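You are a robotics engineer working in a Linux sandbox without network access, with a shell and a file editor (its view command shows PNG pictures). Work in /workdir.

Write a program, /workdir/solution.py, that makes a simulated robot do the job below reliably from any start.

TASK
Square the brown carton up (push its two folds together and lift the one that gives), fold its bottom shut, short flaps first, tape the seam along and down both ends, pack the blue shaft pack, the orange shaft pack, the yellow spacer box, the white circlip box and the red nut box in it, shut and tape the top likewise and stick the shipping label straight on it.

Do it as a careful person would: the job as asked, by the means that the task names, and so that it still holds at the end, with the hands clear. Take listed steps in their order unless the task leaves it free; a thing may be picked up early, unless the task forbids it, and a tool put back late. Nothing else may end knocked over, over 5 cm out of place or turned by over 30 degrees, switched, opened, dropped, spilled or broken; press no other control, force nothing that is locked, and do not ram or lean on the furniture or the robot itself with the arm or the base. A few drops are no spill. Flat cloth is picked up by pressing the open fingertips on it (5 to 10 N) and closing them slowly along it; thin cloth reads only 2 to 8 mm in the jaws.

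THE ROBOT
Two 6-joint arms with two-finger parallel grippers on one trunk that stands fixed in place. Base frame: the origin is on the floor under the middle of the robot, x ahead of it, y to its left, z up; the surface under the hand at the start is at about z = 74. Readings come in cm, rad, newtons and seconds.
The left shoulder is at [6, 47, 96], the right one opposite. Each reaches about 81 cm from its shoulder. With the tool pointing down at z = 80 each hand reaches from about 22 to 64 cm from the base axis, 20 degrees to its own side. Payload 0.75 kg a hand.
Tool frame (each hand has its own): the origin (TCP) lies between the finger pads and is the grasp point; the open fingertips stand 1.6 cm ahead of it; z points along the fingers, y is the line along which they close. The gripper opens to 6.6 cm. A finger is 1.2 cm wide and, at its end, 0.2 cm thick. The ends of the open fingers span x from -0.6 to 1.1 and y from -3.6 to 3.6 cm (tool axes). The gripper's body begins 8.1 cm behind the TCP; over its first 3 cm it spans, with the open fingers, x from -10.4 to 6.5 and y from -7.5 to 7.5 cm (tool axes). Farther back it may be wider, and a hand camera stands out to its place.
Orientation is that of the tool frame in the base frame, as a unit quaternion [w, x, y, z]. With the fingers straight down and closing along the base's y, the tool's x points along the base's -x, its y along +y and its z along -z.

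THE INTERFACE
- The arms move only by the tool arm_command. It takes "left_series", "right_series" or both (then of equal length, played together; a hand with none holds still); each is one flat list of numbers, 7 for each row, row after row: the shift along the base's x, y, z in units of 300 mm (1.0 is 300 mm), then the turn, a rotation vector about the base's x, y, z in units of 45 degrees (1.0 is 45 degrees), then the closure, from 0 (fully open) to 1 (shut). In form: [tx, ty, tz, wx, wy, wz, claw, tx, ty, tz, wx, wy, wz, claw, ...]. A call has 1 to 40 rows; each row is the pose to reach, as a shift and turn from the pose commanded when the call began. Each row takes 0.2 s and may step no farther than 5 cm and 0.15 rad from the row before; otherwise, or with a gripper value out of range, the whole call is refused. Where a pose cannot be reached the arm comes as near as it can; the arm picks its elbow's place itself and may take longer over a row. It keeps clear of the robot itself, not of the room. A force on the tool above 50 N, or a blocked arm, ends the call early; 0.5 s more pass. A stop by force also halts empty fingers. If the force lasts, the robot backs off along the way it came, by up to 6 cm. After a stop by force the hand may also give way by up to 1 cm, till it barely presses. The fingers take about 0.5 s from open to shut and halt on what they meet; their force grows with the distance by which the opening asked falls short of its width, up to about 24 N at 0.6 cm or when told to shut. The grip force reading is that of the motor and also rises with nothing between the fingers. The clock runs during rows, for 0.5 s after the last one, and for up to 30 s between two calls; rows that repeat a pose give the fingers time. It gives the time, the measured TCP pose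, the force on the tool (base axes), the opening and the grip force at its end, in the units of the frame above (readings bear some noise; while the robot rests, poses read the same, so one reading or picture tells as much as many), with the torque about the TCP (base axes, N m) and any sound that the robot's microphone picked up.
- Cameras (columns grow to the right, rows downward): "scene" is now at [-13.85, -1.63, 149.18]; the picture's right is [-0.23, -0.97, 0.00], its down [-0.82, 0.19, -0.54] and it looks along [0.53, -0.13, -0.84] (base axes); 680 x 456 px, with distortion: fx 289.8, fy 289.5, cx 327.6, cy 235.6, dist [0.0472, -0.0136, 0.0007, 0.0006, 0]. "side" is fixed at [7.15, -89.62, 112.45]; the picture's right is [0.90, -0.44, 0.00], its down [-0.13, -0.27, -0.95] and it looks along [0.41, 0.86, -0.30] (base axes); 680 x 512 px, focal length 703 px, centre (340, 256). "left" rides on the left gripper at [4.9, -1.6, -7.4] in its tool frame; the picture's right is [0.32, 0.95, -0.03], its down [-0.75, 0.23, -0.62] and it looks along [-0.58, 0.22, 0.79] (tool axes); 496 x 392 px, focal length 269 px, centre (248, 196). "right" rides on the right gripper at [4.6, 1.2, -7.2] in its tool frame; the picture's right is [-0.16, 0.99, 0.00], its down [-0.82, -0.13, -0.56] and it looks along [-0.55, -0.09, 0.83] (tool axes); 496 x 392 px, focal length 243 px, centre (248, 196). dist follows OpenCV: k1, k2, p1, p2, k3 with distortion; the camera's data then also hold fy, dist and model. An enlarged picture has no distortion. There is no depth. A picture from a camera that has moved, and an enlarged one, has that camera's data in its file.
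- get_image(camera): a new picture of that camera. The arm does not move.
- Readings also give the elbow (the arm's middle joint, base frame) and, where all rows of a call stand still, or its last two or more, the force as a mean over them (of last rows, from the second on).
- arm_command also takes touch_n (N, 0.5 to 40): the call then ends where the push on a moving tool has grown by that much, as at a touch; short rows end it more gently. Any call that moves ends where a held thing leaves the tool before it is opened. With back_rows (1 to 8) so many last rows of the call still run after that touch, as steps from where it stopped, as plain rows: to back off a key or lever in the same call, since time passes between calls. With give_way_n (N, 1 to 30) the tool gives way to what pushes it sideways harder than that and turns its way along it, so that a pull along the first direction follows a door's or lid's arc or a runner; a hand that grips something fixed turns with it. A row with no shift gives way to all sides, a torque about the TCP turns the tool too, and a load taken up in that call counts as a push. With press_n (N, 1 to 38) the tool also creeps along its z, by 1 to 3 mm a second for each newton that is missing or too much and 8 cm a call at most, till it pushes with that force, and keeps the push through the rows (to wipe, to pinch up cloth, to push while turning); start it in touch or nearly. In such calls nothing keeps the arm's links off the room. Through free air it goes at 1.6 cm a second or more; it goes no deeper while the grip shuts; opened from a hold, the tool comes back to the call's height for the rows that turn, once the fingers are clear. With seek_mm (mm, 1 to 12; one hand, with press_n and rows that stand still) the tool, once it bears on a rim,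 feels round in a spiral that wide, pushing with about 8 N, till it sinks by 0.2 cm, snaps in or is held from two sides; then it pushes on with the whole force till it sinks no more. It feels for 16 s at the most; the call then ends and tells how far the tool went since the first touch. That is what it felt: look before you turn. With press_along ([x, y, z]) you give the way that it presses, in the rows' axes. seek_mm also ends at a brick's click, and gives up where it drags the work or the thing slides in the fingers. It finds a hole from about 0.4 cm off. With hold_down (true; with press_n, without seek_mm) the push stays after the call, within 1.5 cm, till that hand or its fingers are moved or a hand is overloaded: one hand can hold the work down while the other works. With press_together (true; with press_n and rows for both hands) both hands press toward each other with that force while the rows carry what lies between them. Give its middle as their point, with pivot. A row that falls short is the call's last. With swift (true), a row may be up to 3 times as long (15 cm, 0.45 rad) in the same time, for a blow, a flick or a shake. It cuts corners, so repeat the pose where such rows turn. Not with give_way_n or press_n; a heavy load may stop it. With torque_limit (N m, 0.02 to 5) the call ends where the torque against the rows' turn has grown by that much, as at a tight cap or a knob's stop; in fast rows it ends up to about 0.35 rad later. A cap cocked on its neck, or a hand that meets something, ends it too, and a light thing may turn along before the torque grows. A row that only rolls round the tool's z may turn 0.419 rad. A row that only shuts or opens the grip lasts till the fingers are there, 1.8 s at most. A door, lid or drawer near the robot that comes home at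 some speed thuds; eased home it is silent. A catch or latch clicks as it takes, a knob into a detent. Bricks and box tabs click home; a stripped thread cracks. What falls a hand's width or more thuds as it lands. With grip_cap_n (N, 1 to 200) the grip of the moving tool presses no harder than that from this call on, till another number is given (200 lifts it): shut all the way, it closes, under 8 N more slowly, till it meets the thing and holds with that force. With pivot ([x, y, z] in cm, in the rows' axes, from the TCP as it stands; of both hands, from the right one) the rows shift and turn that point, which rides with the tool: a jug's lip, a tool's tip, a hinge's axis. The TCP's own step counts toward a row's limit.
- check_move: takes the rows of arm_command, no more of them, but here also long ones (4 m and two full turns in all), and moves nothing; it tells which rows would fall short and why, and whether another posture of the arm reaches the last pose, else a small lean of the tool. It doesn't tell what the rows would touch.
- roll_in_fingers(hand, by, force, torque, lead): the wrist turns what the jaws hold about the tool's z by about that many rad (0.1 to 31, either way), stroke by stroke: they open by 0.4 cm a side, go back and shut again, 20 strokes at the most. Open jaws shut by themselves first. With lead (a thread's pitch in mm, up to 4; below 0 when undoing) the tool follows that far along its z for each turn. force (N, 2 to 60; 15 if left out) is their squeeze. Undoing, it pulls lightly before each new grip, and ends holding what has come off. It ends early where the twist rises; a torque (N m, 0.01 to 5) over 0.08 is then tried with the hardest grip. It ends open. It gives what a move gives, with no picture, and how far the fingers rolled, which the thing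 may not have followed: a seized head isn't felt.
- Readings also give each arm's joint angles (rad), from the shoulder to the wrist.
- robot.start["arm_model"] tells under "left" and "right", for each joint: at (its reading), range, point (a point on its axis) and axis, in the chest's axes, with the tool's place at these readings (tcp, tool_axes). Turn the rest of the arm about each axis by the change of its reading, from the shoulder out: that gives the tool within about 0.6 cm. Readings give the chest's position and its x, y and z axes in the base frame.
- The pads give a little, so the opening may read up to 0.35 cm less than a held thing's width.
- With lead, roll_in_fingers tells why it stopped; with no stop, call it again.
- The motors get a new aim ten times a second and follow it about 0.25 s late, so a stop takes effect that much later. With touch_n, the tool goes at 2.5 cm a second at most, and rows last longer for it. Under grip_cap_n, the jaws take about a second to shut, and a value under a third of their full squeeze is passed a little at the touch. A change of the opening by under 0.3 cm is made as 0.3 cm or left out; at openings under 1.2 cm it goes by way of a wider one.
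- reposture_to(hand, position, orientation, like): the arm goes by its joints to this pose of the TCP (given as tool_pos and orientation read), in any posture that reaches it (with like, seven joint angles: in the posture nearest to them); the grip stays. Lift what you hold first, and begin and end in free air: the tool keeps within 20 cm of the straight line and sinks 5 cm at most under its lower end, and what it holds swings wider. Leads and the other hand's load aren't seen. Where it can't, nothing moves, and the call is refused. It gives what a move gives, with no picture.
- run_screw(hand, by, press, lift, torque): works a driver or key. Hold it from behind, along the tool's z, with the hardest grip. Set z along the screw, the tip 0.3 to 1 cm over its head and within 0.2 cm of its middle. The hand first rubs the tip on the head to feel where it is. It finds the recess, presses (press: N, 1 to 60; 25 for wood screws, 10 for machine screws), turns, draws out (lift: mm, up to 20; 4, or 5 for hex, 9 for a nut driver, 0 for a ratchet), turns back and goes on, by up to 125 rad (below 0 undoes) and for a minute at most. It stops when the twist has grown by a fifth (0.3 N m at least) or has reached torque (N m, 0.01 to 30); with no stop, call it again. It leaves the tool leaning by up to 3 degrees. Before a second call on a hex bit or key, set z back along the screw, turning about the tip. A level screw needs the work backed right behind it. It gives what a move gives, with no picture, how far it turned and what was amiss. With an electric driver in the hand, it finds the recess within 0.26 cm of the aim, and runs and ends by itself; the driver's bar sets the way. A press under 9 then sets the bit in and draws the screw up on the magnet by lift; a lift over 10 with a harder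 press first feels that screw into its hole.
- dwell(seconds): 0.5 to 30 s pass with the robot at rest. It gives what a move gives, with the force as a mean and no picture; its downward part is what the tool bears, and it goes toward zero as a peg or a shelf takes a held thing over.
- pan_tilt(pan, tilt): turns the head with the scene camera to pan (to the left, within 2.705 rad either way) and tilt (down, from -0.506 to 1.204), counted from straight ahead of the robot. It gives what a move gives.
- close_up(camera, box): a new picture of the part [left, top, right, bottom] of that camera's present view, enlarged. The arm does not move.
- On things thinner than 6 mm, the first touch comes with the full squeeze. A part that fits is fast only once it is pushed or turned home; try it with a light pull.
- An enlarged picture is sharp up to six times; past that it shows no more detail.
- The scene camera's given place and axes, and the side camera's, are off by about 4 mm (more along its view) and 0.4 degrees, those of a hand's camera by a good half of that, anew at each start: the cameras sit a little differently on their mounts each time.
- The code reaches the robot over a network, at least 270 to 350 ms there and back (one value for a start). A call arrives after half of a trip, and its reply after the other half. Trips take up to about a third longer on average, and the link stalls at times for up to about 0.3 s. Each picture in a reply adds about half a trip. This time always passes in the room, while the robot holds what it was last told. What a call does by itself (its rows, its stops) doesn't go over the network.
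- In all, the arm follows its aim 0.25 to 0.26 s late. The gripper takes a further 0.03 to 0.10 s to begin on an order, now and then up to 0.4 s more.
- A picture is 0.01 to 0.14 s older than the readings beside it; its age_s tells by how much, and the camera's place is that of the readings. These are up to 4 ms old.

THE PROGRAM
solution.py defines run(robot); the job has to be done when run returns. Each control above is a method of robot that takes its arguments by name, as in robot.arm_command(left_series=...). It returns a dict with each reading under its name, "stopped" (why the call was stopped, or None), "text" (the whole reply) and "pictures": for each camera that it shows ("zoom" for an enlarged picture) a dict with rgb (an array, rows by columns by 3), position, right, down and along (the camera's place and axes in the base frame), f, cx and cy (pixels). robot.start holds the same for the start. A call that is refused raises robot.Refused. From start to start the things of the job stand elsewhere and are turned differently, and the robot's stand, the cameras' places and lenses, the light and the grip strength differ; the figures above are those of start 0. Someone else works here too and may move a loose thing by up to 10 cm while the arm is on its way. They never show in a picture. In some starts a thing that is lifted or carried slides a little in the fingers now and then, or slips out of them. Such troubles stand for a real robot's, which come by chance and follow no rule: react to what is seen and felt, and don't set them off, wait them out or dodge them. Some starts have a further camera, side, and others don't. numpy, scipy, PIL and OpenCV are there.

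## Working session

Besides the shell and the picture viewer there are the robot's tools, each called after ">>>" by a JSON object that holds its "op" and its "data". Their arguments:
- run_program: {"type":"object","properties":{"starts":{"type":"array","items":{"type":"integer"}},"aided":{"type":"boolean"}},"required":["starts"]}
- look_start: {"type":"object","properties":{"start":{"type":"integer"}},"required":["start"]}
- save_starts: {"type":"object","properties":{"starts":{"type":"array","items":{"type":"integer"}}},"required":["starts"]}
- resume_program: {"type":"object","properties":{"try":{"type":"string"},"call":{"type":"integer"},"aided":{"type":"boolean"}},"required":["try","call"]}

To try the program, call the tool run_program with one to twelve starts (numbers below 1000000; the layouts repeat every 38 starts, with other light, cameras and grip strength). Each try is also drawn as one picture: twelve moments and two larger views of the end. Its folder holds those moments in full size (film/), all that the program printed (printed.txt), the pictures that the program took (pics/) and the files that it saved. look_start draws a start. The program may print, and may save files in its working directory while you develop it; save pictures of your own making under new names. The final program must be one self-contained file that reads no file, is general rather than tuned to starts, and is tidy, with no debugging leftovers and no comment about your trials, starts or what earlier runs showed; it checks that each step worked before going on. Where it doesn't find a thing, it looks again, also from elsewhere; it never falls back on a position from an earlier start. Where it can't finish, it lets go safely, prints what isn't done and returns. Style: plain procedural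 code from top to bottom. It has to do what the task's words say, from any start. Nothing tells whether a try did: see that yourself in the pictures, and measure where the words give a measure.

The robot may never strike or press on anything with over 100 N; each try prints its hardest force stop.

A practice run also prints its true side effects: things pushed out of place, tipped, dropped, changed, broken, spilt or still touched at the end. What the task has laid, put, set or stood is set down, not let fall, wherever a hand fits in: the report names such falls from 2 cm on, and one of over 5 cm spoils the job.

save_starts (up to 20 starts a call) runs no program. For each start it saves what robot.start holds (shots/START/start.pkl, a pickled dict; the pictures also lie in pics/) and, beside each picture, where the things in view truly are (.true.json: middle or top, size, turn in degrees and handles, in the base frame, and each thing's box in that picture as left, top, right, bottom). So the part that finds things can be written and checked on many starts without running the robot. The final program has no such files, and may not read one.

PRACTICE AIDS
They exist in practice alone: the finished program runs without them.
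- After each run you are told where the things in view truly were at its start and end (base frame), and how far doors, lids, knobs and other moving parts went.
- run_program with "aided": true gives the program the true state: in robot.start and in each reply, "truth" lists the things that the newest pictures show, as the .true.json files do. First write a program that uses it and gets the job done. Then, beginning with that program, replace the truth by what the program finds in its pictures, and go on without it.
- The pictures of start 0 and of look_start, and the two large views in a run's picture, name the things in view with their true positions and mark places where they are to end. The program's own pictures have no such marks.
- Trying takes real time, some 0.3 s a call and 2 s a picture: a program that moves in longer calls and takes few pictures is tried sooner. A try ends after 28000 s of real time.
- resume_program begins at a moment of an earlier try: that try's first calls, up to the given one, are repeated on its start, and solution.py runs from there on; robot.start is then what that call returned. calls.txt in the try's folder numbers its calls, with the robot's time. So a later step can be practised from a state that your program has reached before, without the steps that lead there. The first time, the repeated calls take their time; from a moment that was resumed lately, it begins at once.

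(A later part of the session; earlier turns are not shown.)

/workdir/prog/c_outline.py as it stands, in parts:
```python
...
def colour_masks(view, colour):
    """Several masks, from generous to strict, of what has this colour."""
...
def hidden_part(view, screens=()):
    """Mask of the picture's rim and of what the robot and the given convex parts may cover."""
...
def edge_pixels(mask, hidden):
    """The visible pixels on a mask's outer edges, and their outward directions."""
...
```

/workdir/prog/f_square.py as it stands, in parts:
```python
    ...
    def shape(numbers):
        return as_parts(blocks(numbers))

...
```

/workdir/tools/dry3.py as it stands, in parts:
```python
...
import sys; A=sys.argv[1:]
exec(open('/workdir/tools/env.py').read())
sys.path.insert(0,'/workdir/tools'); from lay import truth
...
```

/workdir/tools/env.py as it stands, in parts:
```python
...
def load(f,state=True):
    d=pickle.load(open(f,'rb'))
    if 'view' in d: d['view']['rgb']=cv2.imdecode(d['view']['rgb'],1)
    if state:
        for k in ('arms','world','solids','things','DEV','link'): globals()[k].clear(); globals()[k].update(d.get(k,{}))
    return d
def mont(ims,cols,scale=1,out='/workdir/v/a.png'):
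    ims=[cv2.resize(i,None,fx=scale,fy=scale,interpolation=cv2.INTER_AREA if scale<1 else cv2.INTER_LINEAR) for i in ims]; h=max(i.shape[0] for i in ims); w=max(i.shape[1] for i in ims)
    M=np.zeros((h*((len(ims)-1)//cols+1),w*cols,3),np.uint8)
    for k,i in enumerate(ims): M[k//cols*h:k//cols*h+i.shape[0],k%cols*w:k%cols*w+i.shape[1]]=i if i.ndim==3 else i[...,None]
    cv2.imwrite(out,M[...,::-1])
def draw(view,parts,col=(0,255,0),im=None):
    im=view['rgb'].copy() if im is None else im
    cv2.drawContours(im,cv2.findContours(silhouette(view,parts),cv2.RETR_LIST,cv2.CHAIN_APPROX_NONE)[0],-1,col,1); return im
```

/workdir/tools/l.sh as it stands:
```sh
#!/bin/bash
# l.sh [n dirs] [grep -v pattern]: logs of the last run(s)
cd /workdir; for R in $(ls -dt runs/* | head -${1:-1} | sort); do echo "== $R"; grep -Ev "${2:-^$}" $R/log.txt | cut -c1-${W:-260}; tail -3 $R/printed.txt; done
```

```bash
cd /workdir && W=170 tools/l.sh 1 '^[0-9]+  carton|spotted|search' | head -90
```

```text
== runs/086_start0
186 carton fit [ 37.43   5.24 -94.08   1.84   0.31] 1.00 0.82
186 roomiest 4.83 (20 0) 0.46 25 2.02 4
190 carton fit [ 37.43   5.23 -94.08   1.83   0.31] 1.00 0.76
191 touch 0.00 -0.14 -0.32
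192 push 15 -0.06 -0.35 (-0.21 0.03)
194 carton fit [ 37.78   5.57 -94.19  14.97   0.26] 0.99 0.87
197 forked l p [36.97  2.61 74.52] dp [-0.26  0.26 -0.5 ] dR [ 0.7  0.4 -0.1] F [ 0.4 -1.2  1. ] w 0.0
197 forked r p [ 33.65 -20.98  89.86] dp [0.13 0.22 0.42] dR [ 0.8 -0.1 -0.5] F [-5.4 -5.7 10.7] w 6.6
198 carton fit [ 37.43   2.1  -91.19  97.29  -0.43] 0.94 0.86
201 carton fit [ 36.85   2.1  -90.08  97.78  -0.58] 0.86 0.82
204 over carton (37.90 -11.60 74.20) -82.00 0  {backwall:45.0 leftwall:135.0 rightwall:135.0}
204 over r p [ 34.97 -13.47  85.32] dp [0.15 0.11 0.27] dR [ 0.1 -0.5  0. ] F [-4.7 -5.9 10.4] w 6.55
217 carton fit [ 35.34   1.41 -83.94  91.    -0.4 ] 0.92 0.88
217 CKPT standing it on its top t 477.00 cpu 2.82
217 roomiest left 0.15 (49 16)
217 roomiest right 0.49 (49 16)
220 carton fit [ 35.04   1.41 -83.56  86.83  -0.31] 0.88 0.70
222 pinch l p [25.87  1.78 82.4 ] dp [ 0.07 -0.32  0.18] dR [-0.6 -0.1 -0.3] F [-3.1  7.2  3.5] w 0.28
222 pinch r p [ 29.19 -27.76  82.28] dp [0.2  0.08 0.06] dR [ 0.9  0.  -0.8] F [-2.5 -3.2  3.6] w 0.3
224 carried l p [32.91 13.76 97.86] dp [-0.09 -0.09  0.03] dR [ 0.  -0.2  0.4] F [-11.6   5.7  -2.3] w 0.25
224 carried r p [ 32.93 -16.19  97.8 ] dp [-0.07  0.06 -0.03] dR [-0.3 -0.1 -0.4] F [-12.6  -4.2  -2.4] w 0.28
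228 CKPT bringing it to the taping place t 514.50 cpu 4.12
228 roomiest left 4.47 (-5 16)
228 roomiest right 8.96 (-5 10)
231 carton fit [ 33.19  -0.68 -89.8   88.47  -0.    -5.36   0.78  -3.67] 0.93 0.79
233 pinch l p [32.78 13.67 96.17] dp [-0.22 -0.18 -0.16] dR [-0.4  0.3 -0.4] F [ 2.7 -3.3  7.3] w 0.25
233 pinch r p [ 32.81 -15.67  96.36] dp [-0.19  0.08 -0.09] dR [ 0.  -0.1 -0. ] F [-2.8 -3.3  2.2] w 0.25
235 carried l p [28.42 -3.02 97.71] dp [ 0.08  0.04 -0.12] dR [-0.1 -0.1  0. ] F [-3.  12.1 -5. ] w 0.25
235 carried r p [ 46.16 -26.35  97.91] dp [-0.19  0.2  -0.04] dR [0.4 0.4 0.1] F [-12.   -2.9  -4.2] w 0.25
239 CKPT shutting and taping its bottom t 534.20 cpu 4.72
240 carton fit [ 37.46 -14.46 -52.29  89.79   0.96  -5.16   0.19  -3.67] 0.77 0.62
243 carton fit [ 37.43 -14.46 -52.3   89.77   1.15  -5.3   -0.01  -3.53] 0.83 0.74
245 shorts carton (31.40 -19.70 87.20) -52.00 90  {leftB:105.5 rightB:107.8}
247 carton fit [ 37.89 -14.94 -52.51  88.5    0.27  43.28   0.12  55.  ] 0.77 0.68
250 rolled l p [37.15 -5.57 94.77] dp [ 1.06  0.83 -0.02] dR [-1.5  2.1  2.9] F [1.3 9.5 6.3] w 6.45
250 rolled r p [ 39.41 -23.38  94.69] dp [-0.27  0.1  -0.1 ] dR [ 1.2 -1.3  2. ] F [-12.1  -3.3  10.7] w 6.4
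252 ! (stopped in row 4 (right hand): the held thing left the tool; the commanded pose is now the measured one)
253 closed l p [35.36 -6.07 93.23] dp [ 0.19 -0.25  0.35] dR [-1.6  0.2  0.6] F [  7.  -11.5  13.4] w 2.73
253 closed r p [ 40.26 -23.2   93.1 ] dp [-0.35  0.86  0.23] dR [1.3 0.2 0.8] F [-8.9  5.8 15.8] w 2.5
254 carton fit [ 37.6  -14.65 -51.69  91.83  68.99  90.    35.72  90.  ] 0.79 0.61
254 CKPT  t 572.30 cpu 6.77
257 carton fit [ 38.01 -15.07 -52.14  92.11  70.49  89.98  34.12  86.  ] 0.82 0.73
261 astride carton (32.00 -20.40 87.20) -52.00 90  {backB:58.6 backwall:87.8 frontB:69.2 leftwall:92.2 rightB:92.9 rightwall:92.2}
264 out carton (32.10 -21.00 87.20) -51.00 90  {backB:56.7 backwall:88.2 frontB:59.6 leftwall:91.8 rightwall:91.8}
269 carton fit [ 38.04 -15.93 -50.25  91.26  90.    91.65  47.25  90.  ] 0.81 0.64
269 held l p [30.99 -6.63 92.74] dp [-0.28 -0.24  0.22] dR [-0.6 -0.2 -0.8] F [-0.3  1.2 14.2] w 5.03
272 not confirmed red tape gun right [-0.11  0.46  0.   -1.2 ] 0.66 0.66
276 grip red tape gun r p [ 36.23 -57.08  74.34] dp [ 0.13 -0.17 -0.08] dR [ 0.1 -0.1 -0.1] F [-4.1  3.5  6.1] w 2.2
277 trial r p [ 35.87 -56.88  76.29] dp [-0.22  0.03 -0.13] dR [-0.   0.2  0. ] F [  5.7  -2.8 -11.8] w 2.2
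277 strength 60.44 126.00
278 lifted r p [ 36.01 -57.08  84.22] dp [-0.08 -0.17 -0.19] dR [-0.2  0.3  0.1] F [ -0.6   0.7 -11.7] w 2.2
282 in hand red tape gun [-0.23 -0.06  0.09  0.2  13.02 -0.97] 0.92 0.65 (off [-0.48  0.03  0.14])
283 carton fit [ 38.49 -16.56 -48.82  91.55  90.17  46.23  90.    90.  ] 0.85 0.62
284 seen true [18.05  3.96  8.44] model [18.07  3.54  8.94] sent [18.08  3.63  9.38] w 2.2 carton [0.28 0.   0.17] 0 
288 on 0.31 true [14.97  0.28 -1.69] model [14.7   0.01 -0.65] sent [15.01  0.   -0.6 ] w 2.2 carton [0.28 0.   0.17] 0 
289 ! (heard: rip, rip)
290 rolled true [13.61  0.56  6.21] model [12.91  0.34  7.39] sent [14.7 -0.   7. ] w 2.2 carton [0.35 0.08 0.17] 2 
293 on -0.57 true [11.59 -0.01  6.3 ] model [12.07  0.36  6.15] sent [13.01 -0.01  5.58] w 2.2 carton [0.35 0.08 0.17] 2 
294 ! (heard: rip, rip, rip)
295 rolled true [-0.2  -0.47  6.24] model [ 0.31 -0.18  6.08] sent [0.   0.   6.15] w 2.2 carton [0.35 0.08 0.17] 5 
301 in hand red tape gun [ 0.09 -0.07 -0.08 -0.61 -1.42 -0.5 ] 0.87 0.61 (off [-0.07  0.39 -0.12])
302 carton fit [ 38.45 -16.67 -48.75  91.72  92.51  86.18  32.45  90.  ] 0.81 0.79
303 ! (heard: rip, rip)
304 ! (heard: rip, rip)
305 on 0.48 true [-11.86  -0.84   6.3 ] model [-12.57  -0.04   6.15] sent [-12.5   -0.     6.63] w 2.2 carton [0.36 0.11 0.17] 9 
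307 rolled true [-16.27  -0.99   3.9 ] model [-16.35  -0.3    4.41] sent [-15.6    0.     6.15] w 2.2 carton [0.36 0.11 0.17] 9 
310 on 0.11 true [-14.88  -0.61   3.08] model [-14.7   -0.01   4.05] sent [-14.81  -0.     4.6 ] w 2.2 carton [0.36 0.11 0.17] 9 
311 ! (heard: rip, rip)
312 rolled true [-14.88  -1.57  -2.2 ] model [-14.36  -0.12  -0.66] sent [-14.7   0.   -0.6] w 2.23 carton [0.36 0.11 0.17] 11 
315 ! (heard: snap)
318 TAPE 11 1
327 carton fit [ 38.48 -16.61 -48.76  91.65  90.    90.51  95.39  90.  ] 0.77 0.77
327 CKPT bringing it to the packing place t 736.70 cpu 10.95
327 roomiest left 1.98 (-180 -17)
327 roomiest right 1.81 (20 17)
330 carton fit [ 38.47 -16.61 -48.74  91.67  90.    91.72  94.76  90.  ] 0.82 0.74
333 squeeze l p [29.76 -5.89 89.53] dp [0.56 0.14 0.11] dR [-0.1 -0.1  0.4] F [-11.9  22.    4.8] w 6.6
333 squeeze r p [ 47.57 -27.35  89.15] dp [-0.19 -0.15 -0.27] dR [-0.2 -0.1  0.1] F [ 26.  -15.   -4.1] w 6.6
335 carried l p [33.31 12.85 90.33] dp [ 0.31 -0.03  0.12] dR [0.1 0.5 0.6] F [-4.8 15.   2.4] w 6.6
335 carried r p [ 32.75 -15.17  90.05] dp [-0.25  0.1  -0.17] dR [-0.2 -0.1  0.8] F [  5.4 -11.7  -7.9] w 6.6
339 CKPT turning it over t 766.20 cpu 11.63
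339 roomiest left 0.13 (0 17)
339 roomiest right 2.97 (-10 17)
343 carton fit [ 33.19  -1.17 -91.58  91.93  90.    92.82  92.22  92.35] 0.75 0.75
346 squeeze l p [33.29 12.8  85.44] dp [ 0.29 -0.08  0.02] dR [0.1 0.1 0.4] F [-3.8 21.4  5.9] w 6.6
346 squeeze r p [ 33.13 -15.22  85.36] dp [ 0.13  0.05 -0.06] dR [ 0.  -0.1 -0. ] F [ -5.1 -20.8   6.7] w 6.6
349 carried l p [32.8  12.82 83.05] dp [-0.2  -0.06 -0.07] dR [-0.   0.2 -0.1] F [ 2.6 11.4  3.3] w 6.6
349 carried r p [ 32.86 -15.2   82.87] dp [-0.14  0.07 -0.25] dR [-0.4 -0.  -0.1] F [  2.9 -11.1   2.8] w 6.6
353 CKPT spreading its flaps t 808.40 cpu 12.68
```

```bash
cd /workdir && W=170 tools/l.sh 1 'spotted|search' | awk '/CKPT bringing it back/{f=1} f' | head -70; ls runs/086_start0 runs/086_start0/film | grep -v -E 'view_|state_' | tr '\n' ' '
```

```text
479 CKPT bringing it back to the taping place t 1126.60 cpu 23.21
479 roomiest left 4.61 (-5 10)
479 roomiest right 9.48 (-5 10)
482 carton fit [ 33.45  -1.08 -89.93  88.36 -15.   -15.27  -7.69 -14.98] 1.00 0.75
482  carton (41.60 -1.30 79.30) -90.00 90  {backT:-9.2 frontT:-9.8 leftT:-15.3 leftwall:91.9 rightT:-15.5 rightwall:91.9}
484 pinch l p [33.21 13.45 88.42] dp [-0.21 -0.05 -0.22] dR [ 0.   0.2 -0.1] F [ 1.8 -1.1  8.1] w 0.25
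484 pinch r p [ 33.12 -15.62  88.37] dp [-0.27 -0.02 -0.27] dR [ 0.1  0.5 -0.2] F [-0.8 -1.   1.5] w 0.25
486 carried l p [28.65 -3.49 89.5 ] dp [ 0.01 -0.03  0.36] dR [-0.1 -0.3 -0.4] F [-5.4 14.3 -6.5] w 0.25
486 carried r p [ 46.22 -26.41  89.33] dp [-0.13  0.13  0.18] dR [ 0.1 -0.  -0.4] F [-11.9  -3.2  -6.6] w 0.25
487  carton (44.40 -10.10 80.30) -52.00 91  {backT:-9.2 frontT:-9.8 leftT:-10.5 leftwall:91.9 rightT:-9.5 rightwall:91.9}
490 CKPT shutting and taping its top t 1151.30 cpu 23.81
491 carton fit [ 37.66 -15.09 -52.    88.11  -9.91  -9.36  -8.63 -14.98] 0.76 0.56
491  carton (44.30 -10.20 79.30) -52.00 90  {backT:-9.2 frontT:-9.8 leftT:-10.6 leftwall:91.9 rightT:-10.6 rightwall:91.9}
494 carton fit [ 37.66 -15.09 -51.93  88.02  -9.96  -9.33  -8.57 -14.98] 0.80 0.69
494  carton (44.30 -10.20 79.30) -52.00 90  {backT:-9.2 frontT:-9.8 leftT:-10.6 leftwall:91.9 rightT:-10.6 rightwall:91.9}
496 shorts carton (44.40 -10.20 79.30) -51.00 90  {backT:-9.2 frontT:-9.8 leftT:105.2 leftwall:91.9 rightT:107.7 rightwall:91.9}
498 carton fit [ 37.73 -15.02 -51.13  88.82 -10.4   39.83  -8.51  55.  ] 0.88 0.74
498  carton (44.40 -10.20 79.30) -51.00 90  {backT:-9.2 frontT:-9.8 leftT:55.0 leftwall:91.9 rightT:56.4 rightwall:91.9}
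501 rolled l p [36.76 -5.71 86.86] dp [ 1.04  0.81 -0.13] dR [-1.3  2.2  2.7] F [1.7 7.1 3.9] w 6.5
501 rolled r p [ 39.47 -23.36  86.78] dp [-0.26  0.16 -0.21] dR [ 1.4 -1.7  2.1] F [-11.1  -3.2  11.9] w 6.4
502  carton (44.70 -9.70 79.30) -52.00 90  {backT:35.8 backwall:88.1 frontT:32.9 leftT:93.8 leftwall:91.9 rightT:94.0 rightwall:91.9}
503 closed l p [35.2  -6.07 85.25] dp [ 0.41 -0.1   0.18] dR [-1.2  0.5  0.9] F [  7.4 -10.8  11.5] w 2.7
503 closed r p [ 39.99 -23.13  85.22] dp [-0.68  0.94  0.14] dR [1.1 0.5 1.5] F [-15.1   4.4  15.6] w 2.55
504 carton fit [ 37.52 -14.71 -48.57  89.    73.45  91.63  64.41  90.  ] 0.75 0.51
504  carton (44.00 -9.50 79.30) -49.00 90  {backT:66.9 frontT:63.4 leftT:92.7 leftwall:91.8 rightT:92.7 rightwall:91.8}
504 CKPT  t 1189.80 cpu 25.67
507 carton fit [ 37.93 -15.27 -48.83  87.96  70.52  92.47  33.38  86.  ] 0.82 0.74
507  carton (44.40 -10.10 79.30) -49.00 90  {backT:67.1 backwall:88.2 frontT:32.8 leftwall:91.8 rightT:92.7 rightwall:91.8}
510 astride carton (44.50 -10.10 79.30) -49.00 90  {backT:67.1 backwall:88.2 frontT:58.9 leftwall:91.8 rightT:92.7 rightwall:91.8}
513 out carton (44.60 -10.20 79.30) -48.00 90  {backT:58.1 frontT:58.4 leftwall:91.8 rightwall:91.8}
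517 carton fit [ 38.22 -15.54 -47.71  89.43  90.    92.18  93.19  90.  ] 0.79 0.53
517  carton (44.70 -10.40 79.30) -47.00 90  {backwall:88.2 leftwall:91.8}
517 held l p [30.4  -7.32 84.91] dp [-0.28 -0.33  0.19] dR [-0.6 -0.1 -0.7] F [ 0.1 -0.4 14.5] w 5.03
520 not confirmed red tape gun right [-0.09  0.49  0.   -1.03] 0.65 0.65
524 grip red tape gun r p [ 36.97 -57.87  74.42] dp [ 0.04 -0.28  0.  ] dR [-0.2 -0.3 -0.2] F [-5.   1.3  4.9] w 2.2
525 trial r p [ 36.66 -57.6   76.27] dp [-0.27 -0.01 -0.15] dR [-0.   0.2 -0.2] F [  4.9  -4.9 -12. ] w 2.2
525 strength 58.96 126.00
526 lifted r p [ 36.72 -57.69  84.32] dp [-0.2 -0.1 -0.1] dR [-0.2  0.1 -0. ] F [ -0.7   0.9 -11.4] w 2.2
530 in hand red tape gun [-0.06 -0.01  0.12  0.44 13.49 -0.42] 0.82 0.58 (off [-0.35 -0.06  0.06])
531 carton fit [ 38.52 -15.65 -46.89  89.07  90.    92.16  91.35  90.  ] 0.82 0.59
531  carton (44.90 -10.40 79.30) -47.00 90  {backwall:88.2 leftwall:91.8}
532 seen true [18.5   3.83  8.51] model [18.47  3.58  8.89] sent [18.67  3.76  9.14] w 2.2 carton [ 0.43 16.39  0.07] 11 snap
535 ! (heard: rip)
536 on 0.22 true [15.14  0.07 -1.6 ] model [14.7  -0.13 -0.79] sent [14.92  0.   -0.6 ] w 2.2 carton [ 0.43 16.39  0.07] 1 
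537 ! (heard: rip, snap, rip, rip)
538 rolled true [13.64  0.4   6.12] model [12.81  0.16  7.18] sent [14.7 -0.   7. ] w 2.23 carton [ 0.43 16.39  0.07] 4 snap
540 ! (heard: rip)
541 on -0.26 true [11.41  0.22  6.15] model [11.98  0.29  6.15] sent [13.01  0.    5.89] w 2.2 carton [ 0.43 16.39  0.07] 5 snap
542 ! (heard: rip, rip, rip, rip)
543 rolled true [-0.53 -0.31  6.14] model [ 0.21 -0.19  6.05] sent [-0.    0.    6.15] w 2.2 carton [ 0.43 16.39  0.07] 9 snap
549 in hand red tape gun [-0.05 -0.15 -0.04 -0.78 -1.04 -1.38] 0.82 0.58 (off [-0.22  0.12 -0.04])
550 carton fit [ 38.77 -15.98 -46.81  88.11  90.    92.3   92.34  90.  ] 0.64 0.62
550  carton (45.00 -10.50 79.30) -47.00 90  {leftwall:91.7}
551 carton fit [ 38.76 -15.97 -46.79  88.02  90.    92.54  92.29  90.  ] 0.65 0.63
551  carton (45.00 -10.50 79.30) -47.00 90  {leftwall:91.7}
552 carton fit [ 38.72 -15.93 -46.92  87.5   90.    92.54  92.29  90.  ] 0.66 0.64
552  carton (45.00 -10.50 79.30) -47.00 90  {leftwall:91.7}
552 TROUBLE the carton is not as expected (seal:2147 tape_seam:1663 run_tape:1647 see_standing:1304 fit_carton:1126)
552 CKPT trouble t 1282.90 cpu 30.25
556 ! (heard: snap)
572 carton fit [ 38.77 -15.98 -46.81  88.17  90.    92.59  94.    90.  ] 0.67 0.67
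572  carton (45.00 -10.50 79.30) -47.00 90  {}
573 carton fit [ 38.75 -15.99 -46.71  88.17  90.    92.16  95.48  90.  ] 0.80 0.80
573  carton (45.00 -10.50 79.30) -47.00 90  {}
574 carton fit [ 38.72 -15.94 -46.9   87.58  90.    92.16  95.48  90.  ] 0.68 0.68
574  carton (45.00 -10.50 79.30) -47.00 90  {}
574 TROUBLE the carton is not as expected (seal:2146 fold_shut:1446 see_standing:1304 fit_carton:1126)
574 CKPT trouble t 1331.10 cpu 32.87
585 carton fit [ 38.77 -15.99 -46.75  88.23  90.    91.45  93.91  90.  ] 0.66 0.66
585  carton (45.00 -10.50 79.30) -47.00 90  {}
runs/086_start0: calls.txt film film.png joints.txt log.txt pics printed.txt solution.py  runs/086_start0/film: 00_395s.png 01_453s.png 02_508s.png 03_567s.png 04_633s.png 05_744s.png 06_801s.png 07_891s.png 08_1042s.png 09_1170s.png 10_1211s.png 11_1370s.png 
```

View /workdir/runs/086_start0/film.png

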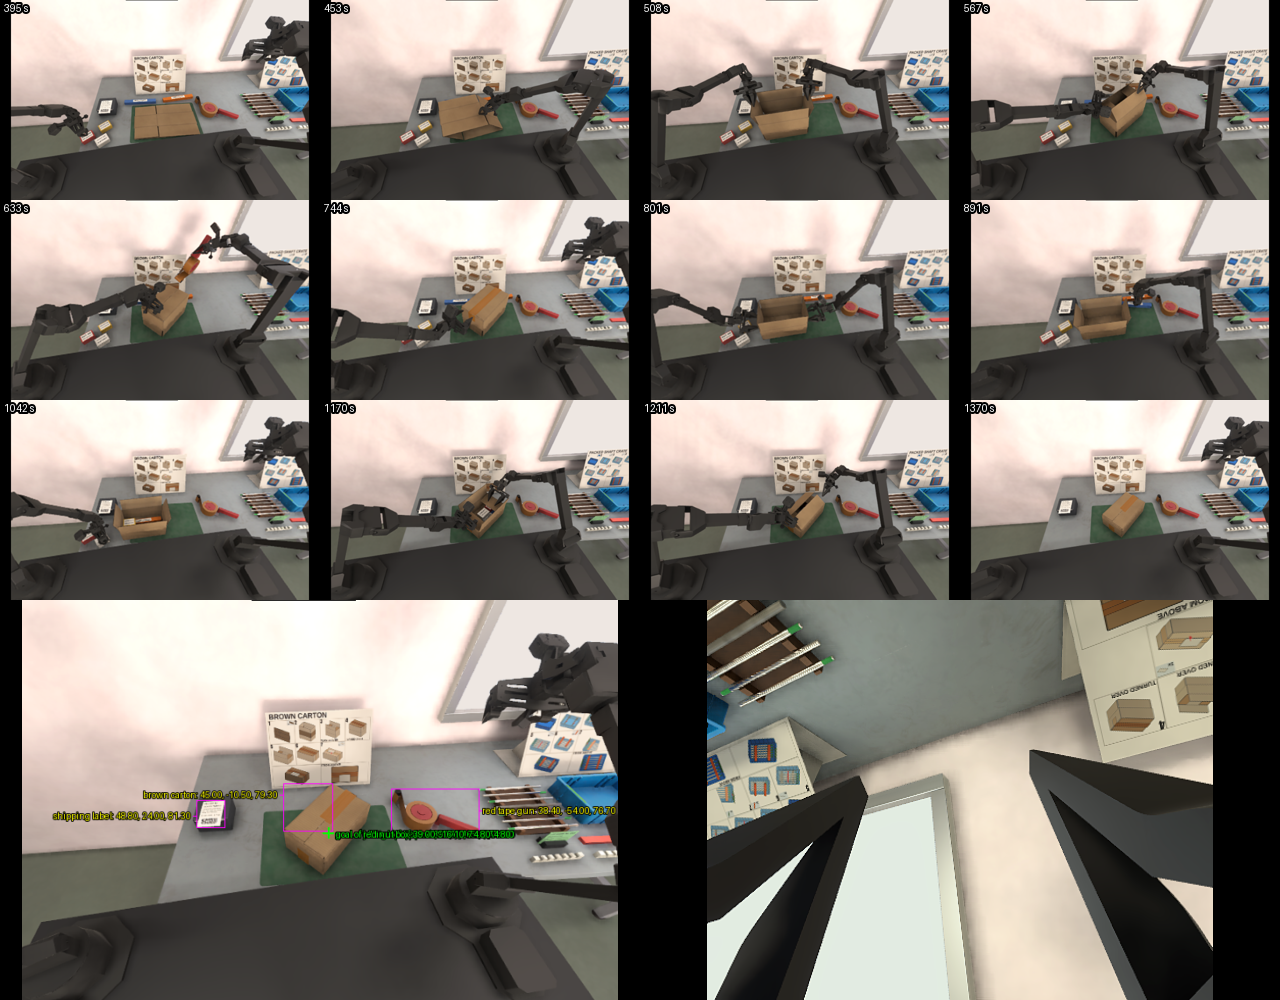

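```bash
cd /workdir && cat tools/env.py && cat > /tmp/v.py <<'EOF'
exec(open('/workdir/tools/env.py').read())
ims=[]
for n in (327,572,491):
    d=load(glob.glob(f'runs/086_start0/view_{n:04d}*')[0]); v=d['view']; ims.append(v['rgb'].copy()); im=draw(v,d['parts'])
    for m,c in zip(colour_masks(v,'brown'),((255,0,0),(0,0,255))):
        p=edge_pixels(m,hidden_part(v))[0].round().astype(int); im[p[:,1].clip(0,im.shape[0]-1),p[:,0].clip(0,im.shape[1]-1)]=c
    ims.append(im)
mont(ims[::2]+ims[1::2],3,0.9)
EOF
python3 /tmp/v.py
```

```text
# exec this: program namespace for offline work
import os,sys,glob
os.makedirs('/tmp/dry',exist_ok=True); os.chdir('/tmp/dry')
for _p in sorted(glob.glob('/workdir/prog/[a-z]_*.py'))+['/workdir/prog/dev.py']: exec(compile(open(_p).read(),_p,'exec'))
os.chdir('/workdir'); STATE=''
def note(*a): print(*map(_f,a))
def dev_view(*a,**k): pass
def load(f,state=True):
    d=pickle.load(open(f,'rb'))
    if 'view' in d: d['view']['rgb']=cv2.imdecode(d['view']['rgb'],1)
    if state:
        for k in ('arms','world','solids','things','DEV','link'): globals()[k].clear(); globals()[k].update(d.get(k,{}))
    return d
def mont(ims,cols,scale=1,out='/workdir/v/a.png'):
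    ims=[cv2.resize(i,None,fx=scale,fy=scale,interpolation=cv2.INTER_AREA if scale<1 else cv2.INTER_LINEAR) for i in ims]; h=max(i.shape[0] for i in ims); w=max(i.shape[1] for i in ims)
    M=np.zeros((h*((len(ims)-1)//cols+1),w*cols,3),np.uint8)
    for k,i in enumerate(ims): M[k//cols*h:k//cols*h+i.shape[0],k%cols*w:k%cols*w+i.shape[1]]=i if i.ndim==3 else i[...,None]
    cv2.imwrite(out,M[...,::-1])
def draw(view,parts,col=(0,255,0),im=None):
    im=view['rgb'].copy() if im is None else im
    cv2.drawContours(im,cv2.findContours(silhouette(view,parts),cv2.RETR_LIST,cv2.CHAIN_APPROX_NONE)[0],-1,col,1); return im
```

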